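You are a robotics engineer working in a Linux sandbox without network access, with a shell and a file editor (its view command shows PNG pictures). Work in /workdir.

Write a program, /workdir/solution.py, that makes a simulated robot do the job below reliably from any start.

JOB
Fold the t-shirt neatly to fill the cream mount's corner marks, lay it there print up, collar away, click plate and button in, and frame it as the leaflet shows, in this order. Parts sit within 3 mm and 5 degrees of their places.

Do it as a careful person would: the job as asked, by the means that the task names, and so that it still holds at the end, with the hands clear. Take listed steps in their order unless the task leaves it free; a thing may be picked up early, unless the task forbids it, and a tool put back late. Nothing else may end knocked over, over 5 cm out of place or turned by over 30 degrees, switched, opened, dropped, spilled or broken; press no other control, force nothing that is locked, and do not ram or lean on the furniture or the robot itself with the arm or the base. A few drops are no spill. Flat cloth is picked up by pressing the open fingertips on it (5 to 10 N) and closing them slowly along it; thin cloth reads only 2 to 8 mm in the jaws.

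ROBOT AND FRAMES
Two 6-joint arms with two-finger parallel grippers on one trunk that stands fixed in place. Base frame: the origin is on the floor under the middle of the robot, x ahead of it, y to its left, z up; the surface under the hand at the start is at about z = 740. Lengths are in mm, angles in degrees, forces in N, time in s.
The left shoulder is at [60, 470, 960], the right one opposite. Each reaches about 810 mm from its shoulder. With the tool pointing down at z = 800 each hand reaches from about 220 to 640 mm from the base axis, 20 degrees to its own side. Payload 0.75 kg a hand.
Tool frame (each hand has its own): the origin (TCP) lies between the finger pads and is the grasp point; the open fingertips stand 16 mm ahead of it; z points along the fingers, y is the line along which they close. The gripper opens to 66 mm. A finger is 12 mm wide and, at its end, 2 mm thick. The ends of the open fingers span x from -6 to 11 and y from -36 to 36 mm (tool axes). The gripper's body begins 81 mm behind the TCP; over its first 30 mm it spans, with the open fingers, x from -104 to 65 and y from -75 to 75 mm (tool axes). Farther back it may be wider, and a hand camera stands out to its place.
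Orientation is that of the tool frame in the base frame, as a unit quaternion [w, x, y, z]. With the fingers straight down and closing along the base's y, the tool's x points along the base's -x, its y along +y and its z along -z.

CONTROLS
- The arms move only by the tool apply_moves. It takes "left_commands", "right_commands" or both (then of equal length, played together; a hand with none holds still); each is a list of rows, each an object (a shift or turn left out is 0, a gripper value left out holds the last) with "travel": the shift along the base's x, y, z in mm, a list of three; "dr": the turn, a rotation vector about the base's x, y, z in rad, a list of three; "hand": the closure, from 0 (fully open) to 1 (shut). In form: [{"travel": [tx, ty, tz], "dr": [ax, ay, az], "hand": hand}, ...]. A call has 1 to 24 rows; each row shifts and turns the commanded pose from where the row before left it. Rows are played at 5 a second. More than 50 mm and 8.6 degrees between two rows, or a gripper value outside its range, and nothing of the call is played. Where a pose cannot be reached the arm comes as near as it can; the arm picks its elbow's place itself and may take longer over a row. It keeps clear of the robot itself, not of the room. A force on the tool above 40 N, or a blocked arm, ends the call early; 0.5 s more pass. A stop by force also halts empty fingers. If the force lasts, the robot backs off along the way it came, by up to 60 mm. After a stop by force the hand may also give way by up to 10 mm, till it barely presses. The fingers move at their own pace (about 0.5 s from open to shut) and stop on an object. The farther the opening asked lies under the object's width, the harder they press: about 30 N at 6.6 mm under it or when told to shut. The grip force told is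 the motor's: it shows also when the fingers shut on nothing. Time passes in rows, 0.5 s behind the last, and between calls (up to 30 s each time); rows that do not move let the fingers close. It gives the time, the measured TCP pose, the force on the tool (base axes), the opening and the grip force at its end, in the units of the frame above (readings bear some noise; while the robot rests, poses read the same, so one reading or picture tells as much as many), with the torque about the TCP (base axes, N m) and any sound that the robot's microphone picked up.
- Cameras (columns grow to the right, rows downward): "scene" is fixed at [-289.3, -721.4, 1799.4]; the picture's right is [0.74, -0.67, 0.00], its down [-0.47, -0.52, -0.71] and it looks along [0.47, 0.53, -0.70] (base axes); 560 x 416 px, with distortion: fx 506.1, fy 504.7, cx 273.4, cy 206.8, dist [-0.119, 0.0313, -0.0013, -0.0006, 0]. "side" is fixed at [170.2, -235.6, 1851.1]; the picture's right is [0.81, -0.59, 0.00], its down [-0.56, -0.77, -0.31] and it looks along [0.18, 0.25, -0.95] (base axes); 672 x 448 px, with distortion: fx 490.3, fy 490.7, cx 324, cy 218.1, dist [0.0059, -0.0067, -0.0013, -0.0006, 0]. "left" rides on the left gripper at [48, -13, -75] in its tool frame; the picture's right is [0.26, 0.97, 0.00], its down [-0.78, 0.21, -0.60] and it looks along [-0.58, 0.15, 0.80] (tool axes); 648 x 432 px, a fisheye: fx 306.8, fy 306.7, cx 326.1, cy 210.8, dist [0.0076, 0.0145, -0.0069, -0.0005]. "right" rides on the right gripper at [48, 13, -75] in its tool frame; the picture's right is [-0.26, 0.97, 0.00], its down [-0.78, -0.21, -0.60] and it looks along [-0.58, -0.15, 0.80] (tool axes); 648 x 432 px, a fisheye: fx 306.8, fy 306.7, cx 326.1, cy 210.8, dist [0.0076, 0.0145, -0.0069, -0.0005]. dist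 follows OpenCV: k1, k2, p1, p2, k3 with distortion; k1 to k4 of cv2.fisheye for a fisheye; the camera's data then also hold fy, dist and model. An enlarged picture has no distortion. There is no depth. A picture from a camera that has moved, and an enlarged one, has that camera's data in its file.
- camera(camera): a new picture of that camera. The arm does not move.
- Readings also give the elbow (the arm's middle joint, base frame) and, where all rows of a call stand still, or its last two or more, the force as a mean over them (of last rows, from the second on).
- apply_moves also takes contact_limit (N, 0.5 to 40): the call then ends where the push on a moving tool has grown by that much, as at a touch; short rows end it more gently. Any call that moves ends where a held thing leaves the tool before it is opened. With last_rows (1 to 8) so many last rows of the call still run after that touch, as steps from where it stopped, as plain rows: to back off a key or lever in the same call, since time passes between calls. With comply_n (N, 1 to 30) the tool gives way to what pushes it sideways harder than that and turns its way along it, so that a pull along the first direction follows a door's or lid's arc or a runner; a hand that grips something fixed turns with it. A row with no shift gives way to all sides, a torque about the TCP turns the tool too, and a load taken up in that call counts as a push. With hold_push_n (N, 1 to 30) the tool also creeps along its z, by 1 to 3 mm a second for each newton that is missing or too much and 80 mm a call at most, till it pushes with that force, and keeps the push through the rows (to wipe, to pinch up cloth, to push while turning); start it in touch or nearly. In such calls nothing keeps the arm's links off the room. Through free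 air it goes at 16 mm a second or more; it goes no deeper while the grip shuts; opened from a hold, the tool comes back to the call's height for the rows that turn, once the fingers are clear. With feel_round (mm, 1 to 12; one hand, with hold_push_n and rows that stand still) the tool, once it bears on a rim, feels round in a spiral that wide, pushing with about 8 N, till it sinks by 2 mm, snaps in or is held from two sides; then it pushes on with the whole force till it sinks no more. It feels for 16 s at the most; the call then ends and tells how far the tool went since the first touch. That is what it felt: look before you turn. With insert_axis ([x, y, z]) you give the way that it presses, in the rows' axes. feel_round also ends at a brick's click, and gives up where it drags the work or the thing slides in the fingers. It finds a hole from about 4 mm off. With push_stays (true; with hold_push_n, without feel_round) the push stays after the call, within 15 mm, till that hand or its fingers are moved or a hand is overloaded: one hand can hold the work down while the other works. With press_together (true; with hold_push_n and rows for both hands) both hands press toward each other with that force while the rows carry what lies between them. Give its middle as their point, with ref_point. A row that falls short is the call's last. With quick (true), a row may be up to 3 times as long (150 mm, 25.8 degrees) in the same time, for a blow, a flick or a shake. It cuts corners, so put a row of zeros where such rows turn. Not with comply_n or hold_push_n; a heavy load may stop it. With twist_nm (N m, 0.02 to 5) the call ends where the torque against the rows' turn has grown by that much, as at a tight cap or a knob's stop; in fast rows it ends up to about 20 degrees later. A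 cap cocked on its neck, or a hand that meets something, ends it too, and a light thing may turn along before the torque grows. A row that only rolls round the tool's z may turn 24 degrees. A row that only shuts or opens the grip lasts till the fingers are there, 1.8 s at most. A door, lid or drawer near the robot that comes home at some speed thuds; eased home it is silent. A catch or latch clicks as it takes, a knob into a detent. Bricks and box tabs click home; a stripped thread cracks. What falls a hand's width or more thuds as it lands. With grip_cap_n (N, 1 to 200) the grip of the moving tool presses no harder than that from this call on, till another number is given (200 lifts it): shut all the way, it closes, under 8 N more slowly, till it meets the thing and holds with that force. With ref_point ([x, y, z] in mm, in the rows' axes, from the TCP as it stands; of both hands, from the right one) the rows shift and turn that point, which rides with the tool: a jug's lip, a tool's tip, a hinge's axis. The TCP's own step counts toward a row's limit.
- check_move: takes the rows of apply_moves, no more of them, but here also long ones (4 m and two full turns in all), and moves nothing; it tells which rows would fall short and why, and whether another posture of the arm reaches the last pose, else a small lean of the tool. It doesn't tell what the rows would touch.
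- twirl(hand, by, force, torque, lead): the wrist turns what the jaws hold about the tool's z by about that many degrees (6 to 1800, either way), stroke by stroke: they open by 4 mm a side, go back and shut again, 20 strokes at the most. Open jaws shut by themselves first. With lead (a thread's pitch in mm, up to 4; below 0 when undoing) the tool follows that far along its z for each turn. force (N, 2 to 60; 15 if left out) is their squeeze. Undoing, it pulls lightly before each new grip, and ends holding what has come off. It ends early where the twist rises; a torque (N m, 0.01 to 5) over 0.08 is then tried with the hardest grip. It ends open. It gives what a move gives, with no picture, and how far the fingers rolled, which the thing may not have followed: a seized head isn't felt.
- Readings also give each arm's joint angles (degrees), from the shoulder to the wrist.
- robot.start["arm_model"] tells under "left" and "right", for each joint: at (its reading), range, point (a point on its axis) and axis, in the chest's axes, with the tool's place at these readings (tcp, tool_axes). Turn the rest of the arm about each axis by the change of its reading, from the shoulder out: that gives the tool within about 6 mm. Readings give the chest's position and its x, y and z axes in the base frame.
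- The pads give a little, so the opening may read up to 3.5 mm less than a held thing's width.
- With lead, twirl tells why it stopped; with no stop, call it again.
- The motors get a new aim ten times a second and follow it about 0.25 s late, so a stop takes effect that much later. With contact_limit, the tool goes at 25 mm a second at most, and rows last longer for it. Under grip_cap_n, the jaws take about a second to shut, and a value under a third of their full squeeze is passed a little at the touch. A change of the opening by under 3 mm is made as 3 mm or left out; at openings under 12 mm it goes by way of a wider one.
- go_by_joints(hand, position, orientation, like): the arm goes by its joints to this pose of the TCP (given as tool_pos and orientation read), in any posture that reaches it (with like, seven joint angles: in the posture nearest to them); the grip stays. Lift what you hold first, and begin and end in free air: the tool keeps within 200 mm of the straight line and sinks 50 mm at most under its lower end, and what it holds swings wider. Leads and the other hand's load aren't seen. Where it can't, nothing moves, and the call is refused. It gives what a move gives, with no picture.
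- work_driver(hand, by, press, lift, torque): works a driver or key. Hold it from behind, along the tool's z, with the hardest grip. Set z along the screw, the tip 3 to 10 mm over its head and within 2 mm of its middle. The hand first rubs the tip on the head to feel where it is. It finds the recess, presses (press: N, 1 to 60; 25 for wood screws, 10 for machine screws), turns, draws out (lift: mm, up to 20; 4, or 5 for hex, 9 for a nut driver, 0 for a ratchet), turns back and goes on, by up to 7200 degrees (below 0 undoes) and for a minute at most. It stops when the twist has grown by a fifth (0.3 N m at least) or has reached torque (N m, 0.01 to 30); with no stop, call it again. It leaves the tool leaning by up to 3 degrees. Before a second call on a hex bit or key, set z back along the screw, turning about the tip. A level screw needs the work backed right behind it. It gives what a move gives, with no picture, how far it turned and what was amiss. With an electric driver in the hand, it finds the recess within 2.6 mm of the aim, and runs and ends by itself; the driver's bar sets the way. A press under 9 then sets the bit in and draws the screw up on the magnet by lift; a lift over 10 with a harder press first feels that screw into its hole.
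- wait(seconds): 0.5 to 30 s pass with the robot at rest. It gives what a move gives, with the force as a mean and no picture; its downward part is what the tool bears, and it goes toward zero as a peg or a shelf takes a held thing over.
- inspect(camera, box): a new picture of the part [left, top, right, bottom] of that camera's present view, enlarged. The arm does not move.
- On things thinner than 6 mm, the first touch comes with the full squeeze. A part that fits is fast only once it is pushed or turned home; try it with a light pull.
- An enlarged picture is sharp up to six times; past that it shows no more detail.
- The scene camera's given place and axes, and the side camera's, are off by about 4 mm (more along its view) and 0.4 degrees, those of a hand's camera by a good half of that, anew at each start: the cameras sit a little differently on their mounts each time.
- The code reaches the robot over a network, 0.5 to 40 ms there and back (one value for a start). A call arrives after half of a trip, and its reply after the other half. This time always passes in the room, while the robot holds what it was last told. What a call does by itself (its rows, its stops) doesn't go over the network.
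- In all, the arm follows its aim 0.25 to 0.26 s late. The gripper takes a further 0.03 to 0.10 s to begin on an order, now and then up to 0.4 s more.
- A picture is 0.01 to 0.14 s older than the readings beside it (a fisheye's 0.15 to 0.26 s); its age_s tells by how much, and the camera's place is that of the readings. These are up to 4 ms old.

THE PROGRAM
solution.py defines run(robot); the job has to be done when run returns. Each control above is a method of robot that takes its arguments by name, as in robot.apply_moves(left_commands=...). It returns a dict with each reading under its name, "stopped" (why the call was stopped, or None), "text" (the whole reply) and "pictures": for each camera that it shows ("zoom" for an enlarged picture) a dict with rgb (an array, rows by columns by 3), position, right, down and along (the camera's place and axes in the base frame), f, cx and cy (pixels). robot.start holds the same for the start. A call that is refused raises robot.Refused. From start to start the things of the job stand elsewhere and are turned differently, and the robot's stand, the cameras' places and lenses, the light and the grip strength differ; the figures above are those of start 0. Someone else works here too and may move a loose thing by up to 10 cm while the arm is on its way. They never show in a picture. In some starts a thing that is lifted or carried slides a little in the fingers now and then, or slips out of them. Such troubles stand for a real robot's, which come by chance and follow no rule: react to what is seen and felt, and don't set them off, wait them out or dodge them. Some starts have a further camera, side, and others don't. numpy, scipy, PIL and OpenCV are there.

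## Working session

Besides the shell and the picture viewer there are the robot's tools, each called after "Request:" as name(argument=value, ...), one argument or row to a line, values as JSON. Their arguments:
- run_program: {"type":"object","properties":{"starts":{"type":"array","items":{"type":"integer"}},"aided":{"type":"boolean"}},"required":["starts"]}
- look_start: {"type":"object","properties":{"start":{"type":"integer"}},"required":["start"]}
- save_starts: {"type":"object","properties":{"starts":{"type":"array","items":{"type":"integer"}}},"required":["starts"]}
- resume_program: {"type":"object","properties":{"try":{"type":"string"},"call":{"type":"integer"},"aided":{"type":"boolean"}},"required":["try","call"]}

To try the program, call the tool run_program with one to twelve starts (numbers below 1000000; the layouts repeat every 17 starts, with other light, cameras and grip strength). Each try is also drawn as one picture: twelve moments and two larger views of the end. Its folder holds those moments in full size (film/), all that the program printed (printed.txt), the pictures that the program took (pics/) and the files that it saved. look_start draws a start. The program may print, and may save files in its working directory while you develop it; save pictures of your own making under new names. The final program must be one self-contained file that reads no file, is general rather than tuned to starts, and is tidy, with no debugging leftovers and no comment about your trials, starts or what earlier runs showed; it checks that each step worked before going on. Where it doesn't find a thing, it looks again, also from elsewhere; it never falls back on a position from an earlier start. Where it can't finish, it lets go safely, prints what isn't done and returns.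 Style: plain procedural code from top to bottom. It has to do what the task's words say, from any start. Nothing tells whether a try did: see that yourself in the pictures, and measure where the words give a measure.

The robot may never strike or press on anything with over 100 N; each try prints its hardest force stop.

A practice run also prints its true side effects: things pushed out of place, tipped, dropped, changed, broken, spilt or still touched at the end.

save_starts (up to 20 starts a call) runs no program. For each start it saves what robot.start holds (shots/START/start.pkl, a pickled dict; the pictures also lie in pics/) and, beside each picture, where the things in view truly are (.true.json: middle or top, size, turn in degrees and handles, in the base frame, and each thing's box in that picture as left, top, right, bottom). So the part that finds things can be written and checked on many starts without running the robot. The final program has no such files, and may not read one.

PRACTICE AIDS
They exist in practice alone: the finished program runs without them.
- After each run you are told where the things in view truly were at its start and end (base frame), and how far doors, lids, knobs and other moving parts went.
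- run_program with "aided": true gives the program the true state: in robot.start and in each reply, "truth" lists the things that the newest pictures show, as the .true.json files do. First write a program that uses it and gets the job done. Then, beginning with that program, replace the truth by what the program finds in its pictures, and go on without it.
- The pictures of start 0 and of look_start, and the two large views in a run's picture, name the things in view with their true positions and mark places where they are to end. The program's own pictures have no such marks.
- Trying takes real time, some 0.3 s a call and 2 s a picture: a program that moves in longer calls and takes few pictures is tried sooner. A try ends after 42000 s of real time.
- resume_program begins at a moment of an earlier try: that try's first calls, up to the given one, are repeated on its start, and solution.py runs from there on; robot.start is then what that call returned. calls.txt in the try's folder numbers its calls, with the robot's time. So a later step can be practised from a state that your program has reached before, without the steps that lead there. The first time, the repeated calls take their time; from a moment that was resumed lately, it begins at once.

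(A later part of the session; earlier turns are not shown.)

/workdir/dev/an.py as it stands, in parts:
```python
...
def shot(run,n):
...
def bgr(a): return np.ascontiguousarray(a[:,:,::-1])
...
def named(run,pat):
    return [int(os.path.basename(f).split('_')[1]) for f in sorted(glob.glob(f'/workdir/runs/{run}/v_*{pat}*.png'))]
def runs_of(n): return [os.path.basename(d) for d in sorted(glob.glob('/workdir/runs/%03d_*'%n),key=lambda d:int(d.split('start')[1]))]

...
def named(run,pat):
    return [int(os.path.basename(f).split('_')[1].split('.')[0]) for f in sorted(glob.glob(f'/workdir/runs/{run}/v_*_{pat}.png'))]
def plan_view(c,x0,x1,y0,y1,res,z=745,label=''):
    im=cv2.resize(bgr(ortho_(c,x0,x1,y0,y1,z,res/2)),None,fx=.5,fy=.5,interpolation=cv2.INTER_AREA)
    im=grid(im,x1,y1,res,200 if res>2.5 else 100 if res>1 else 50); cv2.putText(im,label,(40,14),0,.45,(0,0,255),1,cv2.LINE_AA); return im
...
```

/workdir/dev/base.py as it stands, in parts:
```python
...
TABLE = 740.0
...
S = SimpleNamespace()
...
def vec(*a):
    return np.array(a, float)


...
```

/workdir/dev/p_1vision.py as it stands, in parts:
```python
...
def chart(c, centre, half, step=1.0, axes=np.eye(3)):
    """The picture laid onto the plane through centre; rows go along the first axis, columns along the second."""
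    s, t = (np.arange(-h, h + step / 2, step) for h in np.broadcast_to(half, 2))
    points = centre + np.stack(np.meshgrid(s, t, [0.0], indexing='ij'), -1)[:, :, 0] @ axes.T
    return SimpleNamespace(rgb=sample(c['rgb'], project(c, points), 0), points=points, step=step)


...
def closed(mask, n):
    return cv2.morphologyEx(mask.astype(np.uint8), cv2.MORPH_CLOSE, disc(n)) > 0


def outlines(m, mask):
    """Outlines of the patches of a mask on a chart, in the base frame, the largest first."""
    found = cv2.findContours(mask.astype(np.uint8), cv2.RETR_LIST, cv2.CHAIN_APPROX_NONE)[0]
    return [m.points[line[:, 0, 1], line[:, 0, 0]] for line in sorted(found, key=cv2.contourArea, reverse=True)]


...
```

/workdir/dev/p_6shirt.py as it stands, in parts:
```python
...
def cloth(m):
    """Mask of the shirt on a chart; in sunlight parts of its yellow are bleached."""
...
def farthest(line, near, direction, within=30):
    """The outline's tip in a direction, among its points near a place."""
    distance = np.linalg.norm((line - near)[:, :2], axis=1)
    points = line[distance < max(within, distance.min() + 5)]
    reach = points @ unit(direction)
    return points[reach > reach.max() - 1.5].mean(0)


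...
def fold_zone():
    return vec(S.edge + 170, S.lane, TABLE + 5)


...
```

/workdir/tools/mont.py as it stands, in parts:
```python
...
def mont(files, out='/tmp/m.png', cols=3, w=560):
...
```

View /tmp/m.png

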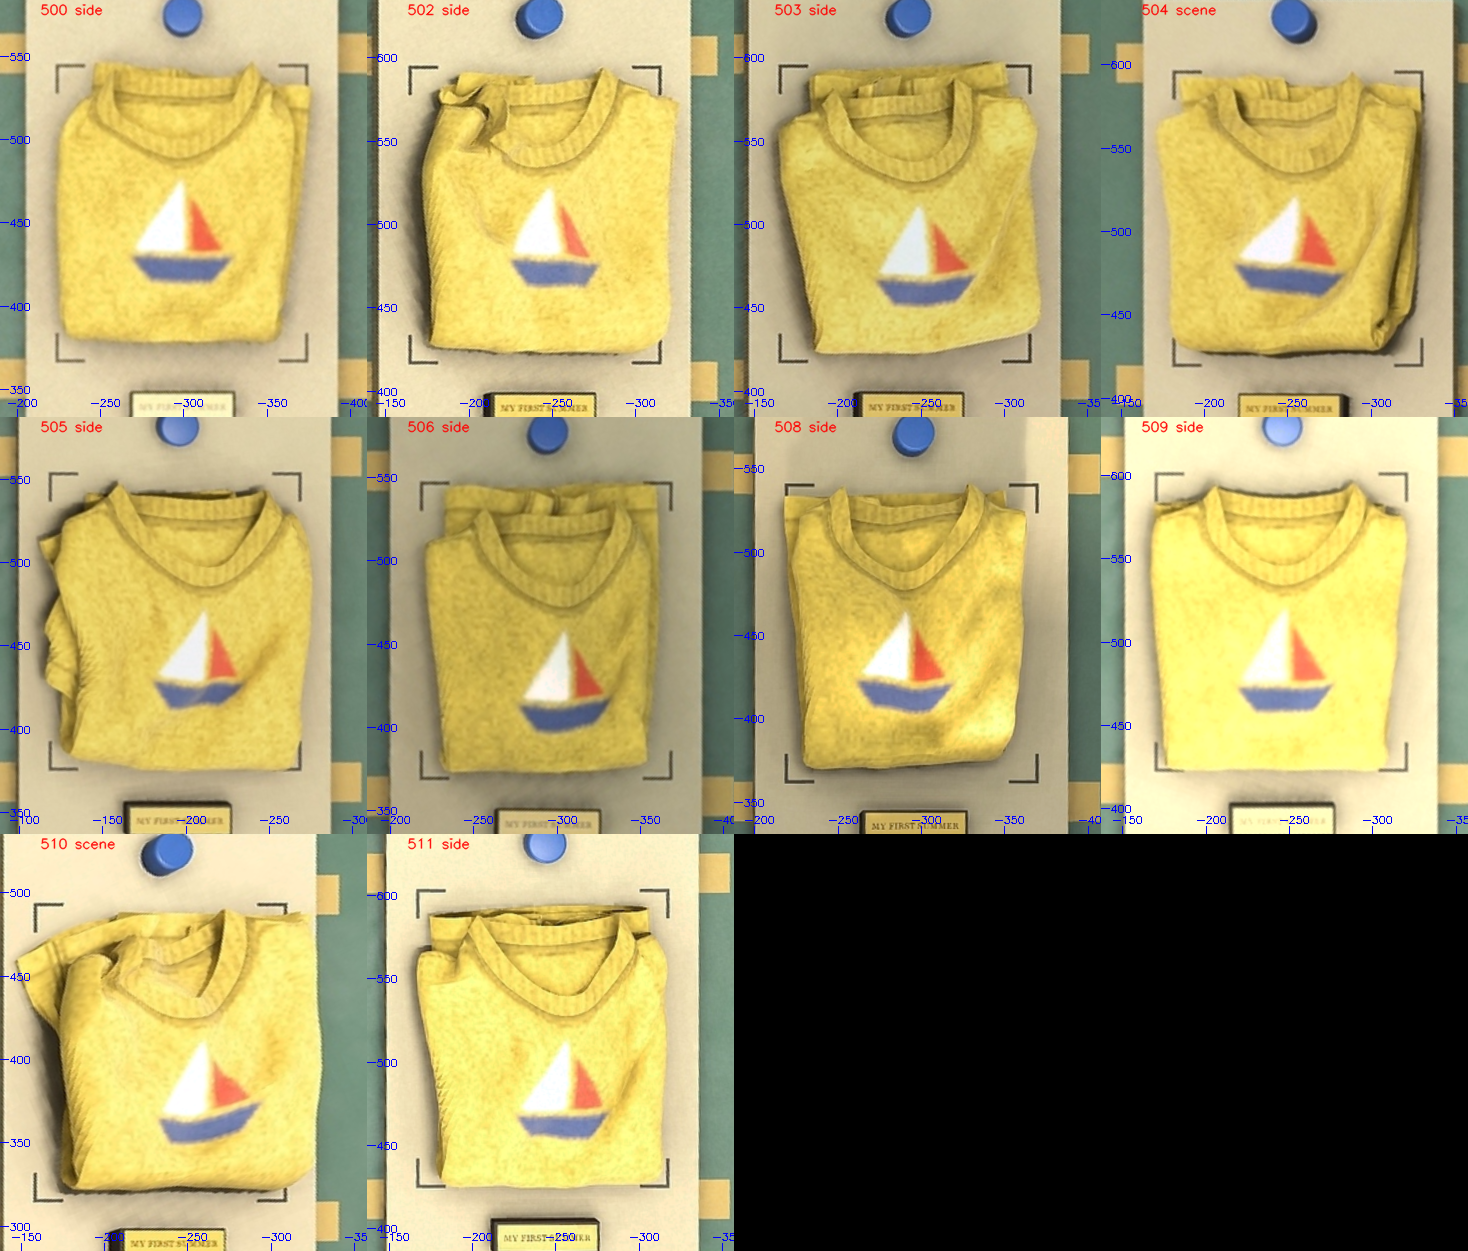

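```bash
cd /workdir; cat tools/laid; tools/laid 72 findlaid 7 2.2 501,505,507
```

```text
#!/usr/bin/env python3
# tools/laid RUNS name cols res [starts]: plan views with the true corners
exec(open('/workdir/dev/an.py').read())
ims=[]; res=float(sys.argv[4]); only=sys.argv[5].split(',') if len(sys.argv)>5 else None
for r in sys.argv[1].split(','):
  for run in runs_of(int(r)):
    if only and run.split('start')[1] not in only: continue
    for n in sorted(sum([named(run,p) for p in sys.argv[2].split(',')],[])):
      c=shot(run,n); x1,y1=S.edge+400,S.lane+220
      im=plan_view(c,S.edge-50,x1,S.lane-220,y1,res,745,run+' %d'%n)
      for t in [x for x in c['_truth'] or [] if 'shirt' in x['name']]:
        for p,col in zip(t['own_corners'],((0,0,255),(255,0,0),(0,0,0),(0,0,0))): cv2.circle(im,(int((y1-p[1])/res),int((x1-p[0])/res)),3,col,-1)
      ims.append(im)
mont(ims,cols=int(sys.argv[3]),w=ims[0].shape[1])
```

View /tmp/m.png

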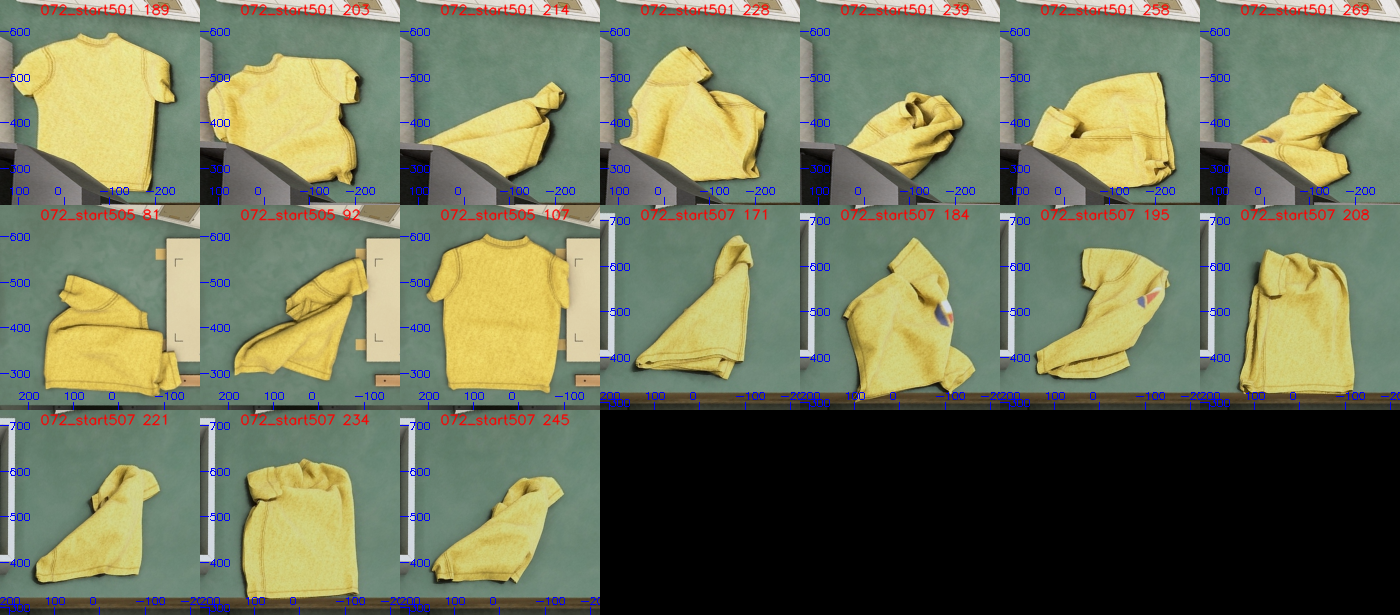

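```bash
cd /workdir; cat > /tmp/a.py <<'EOF'
exec(open('/workdir/dev/an.py').read())
run='072_start501'
c=shot(run,189); print(c['position'],S.lane,S.edge,S.mount, c['_now']['left_tool_pos'],c['_now']['right_tool_pos'],c['_now']['left_elbow'])
ims=[bgr(c['rgb']),cv2.imread('/workdir/runs/%s/pics/000_scene.png'%run),cv2.imread('/workdir/runs/%s/pics/000_side.png'%run)]
mont([cv2.resize(im,(560,int(560*im.shape[0]/im.shape[1]))) for im in ims],cols=3,w=560)
for d in sorted(glob.glob('/workdir/shots/*'),key=lambda d:int(d.split('/')[-1])):
    s=int(d.split('/')[-1]); print(s,s%17,[np.round(json.load(open(f))['position']).tolist() for f in sorted(glob.glob(d+'/pics/*_s*.json')) if 'true' not in f])
EOF
python3 /tmp/a.py
```

```text
[  34.3 -893.4 1403.2] -78.45097799386451 270 [ 461.3 -498.5  749. ] [170.2, 634.6, 1058.5] [74.8, -901.1, 969.2] [8.0, 391.9, 1251.0]
0 0 [[-289.0, -721.0, 1799.0], [170.0, -236.0, 1851.0]]
1 1 [[726.0, -453.0, 1681.0], [94.0, -213.0, 2122.0]]
2 2 [[595.0, -684.0, 1616.0], [142.0, -84.0, 1870.0]]
3 3 [[48.0, -298.0, 1709.0], [697.0, -83.0, 2187.0]]
4 4 [[365.0, -735.0, 1673.0], [35.0, -286.0, 2248.0]]
5 5 [[145.0, 735.0, 1528.0], [161.0, 55.0, 1857.0]]
6 6 [[768.0, 741.0, 1460.0], [43.0, -49.0, 1851.0]]
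7 7 [[-151.0, 728.0, 1864.0], [176.0, 87.0, 1847.0]]
8 8 [[802.0, -588.0, 1683.0], [32.0, -40.0, 2172.0]]
9 9 [[-33.0, 934.0, 1748.0], [285.0, 219.0, 1845.0]]
10 10 [[271.0, 823.0, 1477.0], [117.0, -76.0, 1805.0]]
11 11 [[235.0, -624.0, 1470.0], [277.0, 168.0, 1840.0]]
12 12 [[-177.0, -394.0, 1420.0], [202.0, 69.0, 1831.0]]
13 13 [[795.0, -421.0, 1645.0], [106.0, -142.0, 2153.0]]
14 14 [[-42.0, 421.0, 1816.0], [82.0, -312.0, 2252.0]]
15 15 [[294.0, -809.0, 1397.0], [120.0, 16.0, 1853.0]]
16 16 [[-185.0, -1208.0, 1838.0], [717.0, 101.0, 1840.0]]
17 0 [[758.0, -553.0, 1583.0], [8.0, 79.0, 1854.0]]
18 1 [[163.0, -415.0, 1664.0], [102.0, 77.0, 2157.0]]
19 2 [[-245.0, -1258.0, 1970.0], [184.0, -101.0, 1878.0]]
22 5 [[628.0, 773.0, 1477.0], [153.0, 159.0, 1846.0]]
25 8 [[-347.0, 983.0, 1937.0], [210.0, -6.0, 1849.0]]
34 0 [[58.0, 858.0, 1437.0], [-127.0, -113.0, 2164.0]]
39 5 [[829.0, 380.0, 1698.0], [-43.0, 20.0, 2162.0]]
42 8 [[503.0, -892.0, 1534.0], [189.0, -138.0, 1857.0]]
100 15 [[320.0, -549.0, 1695.0], [140.0, 157.0, 1848.0]]
101 16 [[125.0, -792.0, 1840.0], [405.0, 58.0, 1864.0]]
102 0 [[748.0, -527.0, 1612.0], [24.0, 230.0, 1845.0]]
1000 14 [[369.0, -867.0, 1450.0], [221.0, 127.0, 1833.0]]
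1001 15 [[270.0, -576.0, 1670.0], [170.0, 34.0, 1864.0]]
5000 2 [[249.0, -752.0, 1572.0], [-31.0, -1.0, 2186.0]]
5001 3 [[231.0, -629.0, 1505.0], [195.0, 54.0, 1854.0]]
99999 5 [[114.0, -767.0, 1380.0], [155.0, 90.0, 1854.0]]
123456 2 [[117.0, 772.0, 1403.0], [46.0, -193.0, 2199.0]]
654321 8 [[339.0, 610.0, 1485.0], [32.0, -129.0, 2177.0]]
```

View /tmp/m.png

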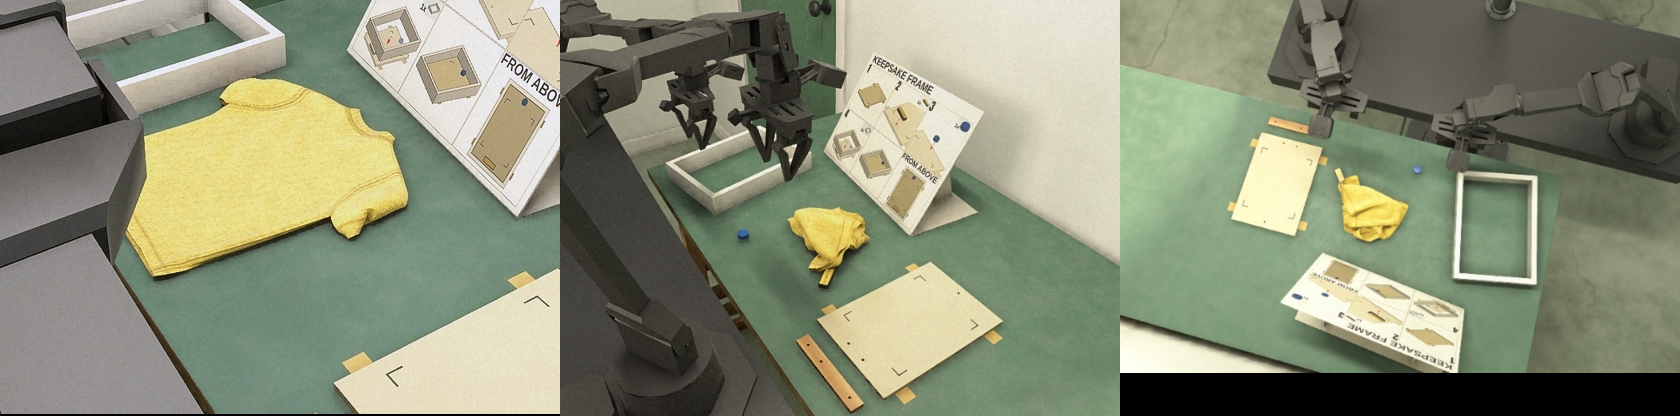

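```bash
cd /workdir; echo "runs without side: $(for d in runs/*; do [ -f $d/pics/000_scene.png ] && [ ! -f $d/pics/000_side.png ] && echo $d; done | wc -l) of $(ls runs | wc -l)"; grep -nE '^(heap|pinch|scoop|caught|ALONE|flat|moved)' runs/072_start507/log.txt | cut -c1-230; sed -n '/^scoop 1/,/^flat/p' runs/072_start507/log.txt | cut -c1-220; ls runs/072_start507 | grep v_ | tail -16 | tr '\n' ' '
```

```text
runs without side: 0 of 292
141:heap [ 459.7 -170.   745. ] 59.6 [ 0.3  5.1 -5. ] [174.4  15.9  -5. ] [ 4.2 11.7]
148:pinch [('left', array([545.3, -31.4, 746.1]), array([ 0.2, -2.2,  2.5]), 8, 3.8)]
176:heap [442.3 -45.4 745. ] 74.4 [-0.8 10.6 -5. ] [203.8   7.1  -5. ] [ 3.5 10.9]
179:moved 0
182:pinch [('left', array([449.2, -38.4, 743.7]), array([-0.9, -0.7, -1. ]), 11, 2.5)]
187:scoop 0 [ 1.5 -0.5 -0.8] 0.0
193:scoop 1 [0.2 2.1 3.3] 1.4
196:caught None
199:ALONE left 2.2 0.0
207:flat [361.4  48.1 745. ] -20.5 37980 [ 29.8 158.5 189.1] [[95, 54, 15, 10, 5], [29, 117, 94, 69, 52]]
210:pinch [('left', array([397.4, 127.7, 741. ]), array([-0.2, -2.1,  2. ]), 15, 3.4)]
215:pinch [('right', array([371.4, -49.4, 741. ]), array([2.4, 0.3, 2.3]), 13, 3.4)]
223:flat [313.7 -31.7 745. ] 3.2 60297 [18.7 59.1 69.5] [[133, 127, 145, 80, 29], [103, 102, 54, 86, 57]]
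226:pinch [('left', array([343.7,  92.6, 741. ]), array([-0.8, -3.7,  1.5]), 13, 2.9)]
229:ALONE left 1.4 23.9
237:flat [308.2  12.9 745. ] -0.5 43786 [ 44.6  96.2 132.3] [[82, 128, 25, 29, 31], [22, 69, 125, 142, 114]]
240:pinch [('left', array([382.2, 125.7, 741. ]), array([ 0.1, -3.9,  2.1]), 15, 2.0)]
245:pinch [('right', array([396. , -49.1, 741. ]), array([1.2, 2.1, 2.2]), 11, 2.7)]
253:flat [294.5 -10.8 745. ] 14.1 65985 [12.2 69.6 90.4] [[-16, 125, 91, 61, 28], [116, 128, 146, 151, 100]]
258:pinch [('left', array([343.7, 113.6, 741. ]), array([-0.8,  1.3,  1.3]), 9, 2.1)]
261:ALONE left 2.1 24.4
269:flat [297.9 -21.7 745. ] 1.9 34844 [ 57.8 122.7 141.9] [[156, 160, 74, 31, -16], [-77, 70, 73, 116, 68]]
272:pinch [('left', array([378.1, 123.4, 742.6]), array([0., 0., 0.]), 1, 6.2)]
277:pinch [('right', array([390.7, -68.9, 741. ]), array([0.3, 1.8, 2.3]), 13, 2.9)]
285:flat [292.  -26.9 745. ] 12.9 68069 [12.7 53.3 73.9] [[-41, 128, 119, 82, 75], [99, 119, 134, 143, 109]]
288:pinch [('left', array([343.7, 103.4, 741. ]), array([ 0.2, -4.1,  0.8]), 14, 3.4)]
291:ALONE left 3.2 24.5
299:flat [282.5  52.9 745. ] -24.5 32388 [ 67.7 104.5 127. ] [[116, 123, 74, 55, 42], [-104, 48, 56, 46, 61]]
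302:pinch [('left', array([379.6, 128. , 741. ]), array([ 0.2, -1.7,  1.4]), 15, 3.9)]
307:pinch [('right', array([379.2, -27.6, 741. ]), array([2.9, 5.1, 4.9]), 12, 4.3)]
scoop 1 [0.2 2.1 3.3] 1.4
#162 apply_moves {'right_commands': 2} real 45.9/1190 t=226.9 | r [581, -7, 807] e[-1.0, -0.6, -5.0] F[15, 8, -6] g1.4
#163 inspect {'camera': 'scene', 'box': [232, 173, 361, 261]} real 2.2/1192
caught None
CLOSE 16 row 2
#164 apply_moves {'left_commands': 24, 'right_commands': 24} real 106.6/1299 t=229.6 | l [471, 64, 899] e[124.4, -57.6, 146.7] F[-1, 2, -1] g2.2 | r [507, -69, 915] e[160.3, 53.2, 163.3] F[-3, -3, -1] g0.0 ['stopped in r
ALONE left 2.2 0.0
#165 apply_moves {'right_commands': 4} real 43.7/1343 t=231.1 | r [503, -83, 945] e[5.9, -1.7, 4.8] F[10, 9, -1] g30.0
#166 apply_moves {'right_commands': 15} real 110.4/1453 t=234.7 | r [168, -638, 1046] e[-2.1, 2.2, 5.9] F[-2, 4, -4] g30.0
#167 apply_moves {'left_commands': 24} real 170.2/1623 t=240.0 | l [385, -44, 976] e[5.0, -178.7, 224.5] F[8, -16, 2] g2.0
#168 apply_moves {'left_commands': 13} real 104.8/1728 t=243.2 | l [383, 134, 761] e[3.4, -0.8, 8.8] F[-7, 6, 2] g2.0
#169 apply_moves {'left_commands': 4} real 45.0/1773 t=244.7 | l [379, 136, 779] e[-1.2, 0.6, -3.4] F[0, 0, -5] g23.9
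#170 apply_moves {'left_commands': 19, 'right_commands': 19} real 16.0/1789 t=249.1 | l [259, 850, 952] e[-1.5, 0.4, 2.3] F[-5, -8, -1] g23.9 | r [170, -640, 1038] e[-0.3, 0.2, -2.4] F[0, -1, 4] g30.0
#171 inspect {'camera': 'scene', 'box': [206, 179, 414, 334]} real 0.9/1790
flat [361.4  48.1 745. ] -20.5 37980 [ 29.8 158.5 189.1] [[95, 54, 15, 10, 5], [29, 117, 94, 69, 52]]
v_121_findheap2.png v_123_findframe2.png v_133_findframe2.png v_138_sightpart.png v_144_sightpart.png v_146_findheap2.png v_148_findheap2.png v_150_hasmoved2.png v_163_held.png v_171_findlaid2.png v_184_findlaid2.png v_195_findlaid2.png v_208_findlaid2.png v_221_findlaid2.png v_234_findlaid2.png v_245_findlaid2.png 
```

```bash
cd /workdir; cat > /tmp/a.py <<'EOF'
exec(open('/workdir/dev/an.py').read())
run='072_start507'
ims=[]
for n in named(run,'findheap')[-1:]+named(run,'held')+named(run,'findlaid'):
    c=shot(run,n); ims.append(plan_view(c,S.edge-40,S.edge+370,S.lane-190,S.lane+190,1.1,745,str(n)))
mont(ims,cols=5,w=ims[0].shape[1])
EOF
python3 /tmp/a.py
```

```text
(no output)
```

View /tmp/m.png

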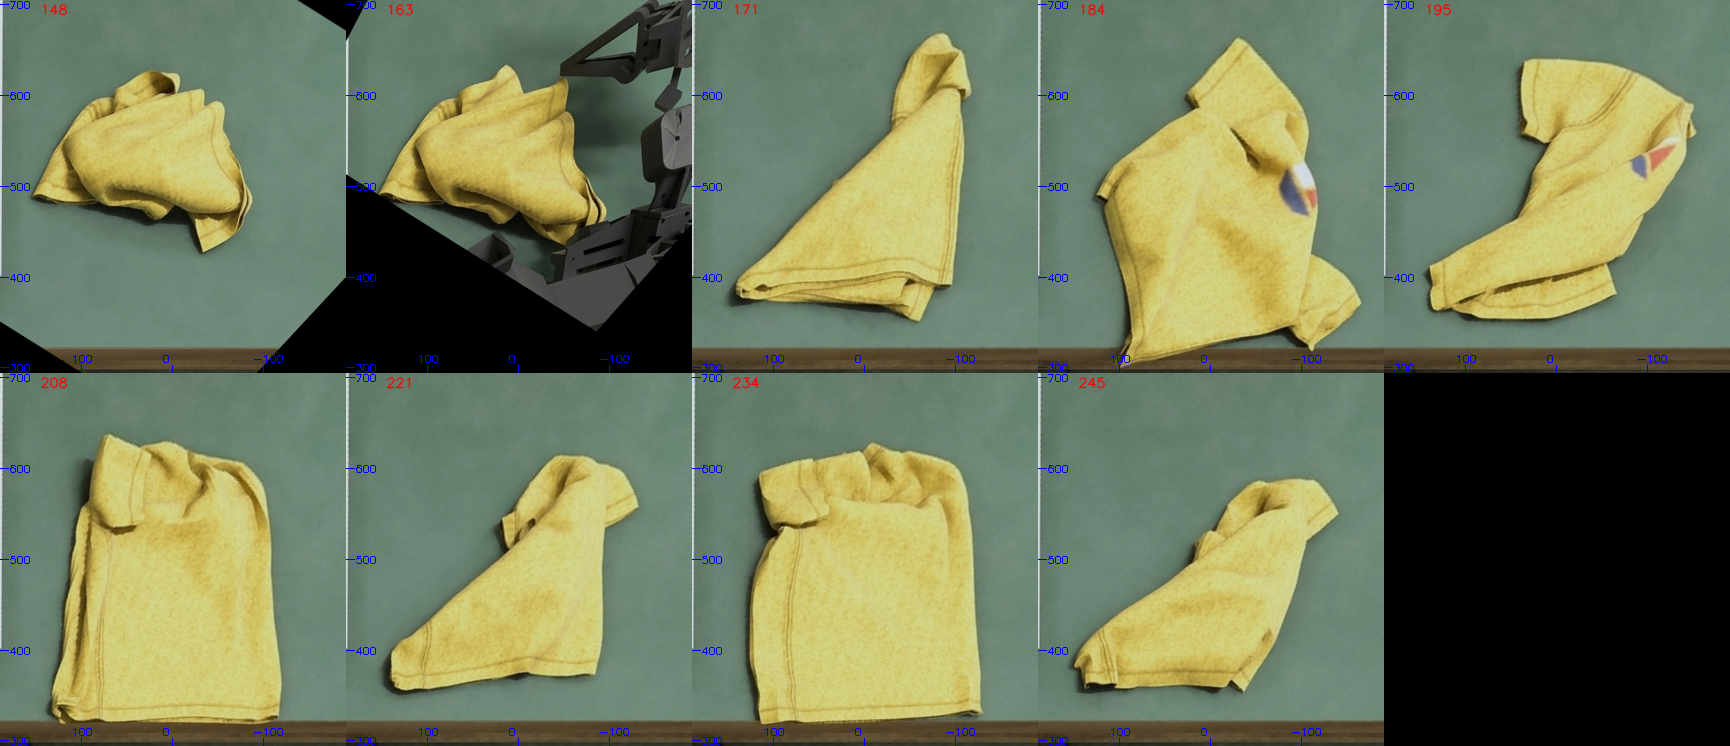

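```bash
cd /workdir; grep '^#164' runs/072_start507/log.txt | cut -c200-500; cat > /tmp/a.py <<'EOF'
import glob,re,os
rows=[]
for d in sorted(glob.glob('/workdir/runs/0[4-7]*')):
    try: t=open(d+'/log.txt').read()
    except: continue
    sc=re.findall(r'\nscoop (\S+) \[[^\]]*\] (\S+)',t)
    if not sc: continue
    fl=re.findall(r'\n(ALONE \w+|FORCED|flat)(?: \[[^\]]*\] \S+ \d+ \[\s*\S+\s+(\S+))?',t)
    seq=[a if not b else b for a,b in fl]
    rows.append((float(sc[-1][1]),os.path.basename(d),' '.join('%s:%s'%x for x in sc),' '.join(seq).replace('ALONE ','A')))
rows.sort()
for r in rows:
    if r[0]<1.9 or r[0]>2.65 or len(r[3].split())>1: print(r[1:],sep='')
print(len(rows))
EOF
python3 /tmp/a.py
```

```text
] g0.0 ['stopped in row 7 (right hand): the held thing left the tool; the commanded pose is now the measured one'] STOP stopped in row 7 (right hand): the held thing left the tool; the commanded pose is now the measured one
('069_start411', '0:4.0 -0.8:3.4 -1.6:0.0', 'Aleft 106.5 5.8')
('058_start365', '0:1.3', '6.3')
('050_start340', '0:0.0 1:0.0 2:0.0 3:1.4', '83.3')
('072_start507', '0:0.0 1:1.4', 'Aleft 158.5 59.1 Aleft 96.2 69.6 Aleft 122.7 53.3 Aleft 104.5')
('072_start506', '0:1.6', '6.7')
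('049_start327', '0:1.7', '5.7')
('049_start337', '0:1.7', '5.7')
('069_start405', '0:3.4 -0.8:1.7', '10.8 FORCED 8.7')
('072_start510', '0:0.0 1:1.7', '7.5')
('069_start409', '0:1.9', '6.3 FORCED 5.1')
('072_start501', '0:0.0 1:0.0 2:1.9', '44.5 86.1 Aleft 162.7 74. Aleft 153.4 83.5 Aleft 149.3')
('065_start389', '0:2.0', 'Aleft 110.3 8.')
('065_start395', '0:2.0', 'Aright 138.6 8.2')
('069_start406', '0:2.0', '17.8 15.8 28.1 33.7 26.1 15.3 12.2')
('065_start391', '0:2.2', 'Aright 124.4 6.')
('065_start393', '0:2.2', 'Aleft 115.2 12.9')
('065_start397', '0:2.2', 'Aleft 120.5 57.2 Aleft 106.5 57.3 Aleft 102.4 81.1')
('069_start413', '0:2.2', '9.1 FORCED 7.4')
('065_start387', '0:2.3', 'Aright 125.5 5.1')
('065_start386', '0:2.6', 'Aright 142.6 23.5 Aleft 117.8 39.9 Aleft 120.5 23.2')
('050_start343', '0:2.7', '7.')
('050_start351', '0:2.7', '5.3')
('050_start352', '0:2.7', '4.3')
('058_start363', '0:2.7', '7.4')
('060_start378', '0:2.7', '6.1')
('060_start385', '0:2.7', '6.1')
('065_start390', '0:2.7', 'Aright 123.7 5.5')
('065_start394', '0:2.7', 'Aright 126.2 15. Aleft 157.6 14.8')
('072_start505', '0:2.7', '68. Aleft 149. 10.7')
('060_start374', '0:2.8', '6.4')
('069_start403', '0:2.8', '6.7')
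('072_start502', '0:2.8', '8.9')
('072_start509', '0:2.8', '9.7')
('049_start326', '0:2.9', '7.4')
('058_start369', '0:3.8 -0.8:0.0 0.19999999999999996:4.7 0:4.3 -0.8:4.0 -1.6:2.9', '7.4')
('060_start377', '0:2.9', '6.3')
('058_start357', '0:3.0', '4.9')
('058_start358', '0:3.1', '7.2')
('060_start375', '0:4.6 -0.8:3.4', '10.9')
('060_start383', '0:4.5 -0.8:3.4', '73.3')
('049_start332', '0:3.7', '9.5')
75
```

```bash
cd /workdir; cat > /tmp/a.py <<'EOF'
exec(open('/workdir/dev/an.py').read())
import re
ims=[]
for run in runs_of(65)+['069_start411','072_start505','072_start507']:
    t=open('/workdir/runs/%s/log.txt'%run).read()
    for m in re.finditer(r'\nALONE (\w+)',t):
        k=int(re.findall(r'\n#(\d+) inspect',t[m.end():])[0]) if re.findall(r'\n#(\d+) inspect',t[m.end():]) else None
        if k is None: continue
        c=shot(run,k); ch=chart(c,fold_zone(),240); line=outlines(ch,closed(cloth(ch),5))[0]
        res=1.8; x1,y1=S.edge+380,S.lane+220
        im=plan_view(c,S.edge-40,x1,S.lane-220,y1,res,745,run[9:]+' %d %s'%(k,m[1][0]))
        px=lambda p:(int((y1-p[1])/res),int((x1-p[0])/res))
        for tr in [x for x in c['_truth'] or [] if 'shirt' in x['name']]:
            for p in tr['own_corners'][:2]: cv2.circle(im,px(p),3,(0,0,0) if p[2]<747 else (255,255,255),-1)
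        for side in (1,-1):
            for dx,col,r in ((-1,(0,0,255),6),(-0.5,(255,0,0),9)):
                cv2.circle(im,px(farthest(line, vec(S.edge + 25, S.lane + 115 * side, TABLE), vec(dx, side, 0), 85)),r,col,1)
        ims.append(im)
mont(ims,cols=7,w=ims[0].shape[1])
EOF
python3 /tmp/a.py
```

```text
(no output)
```

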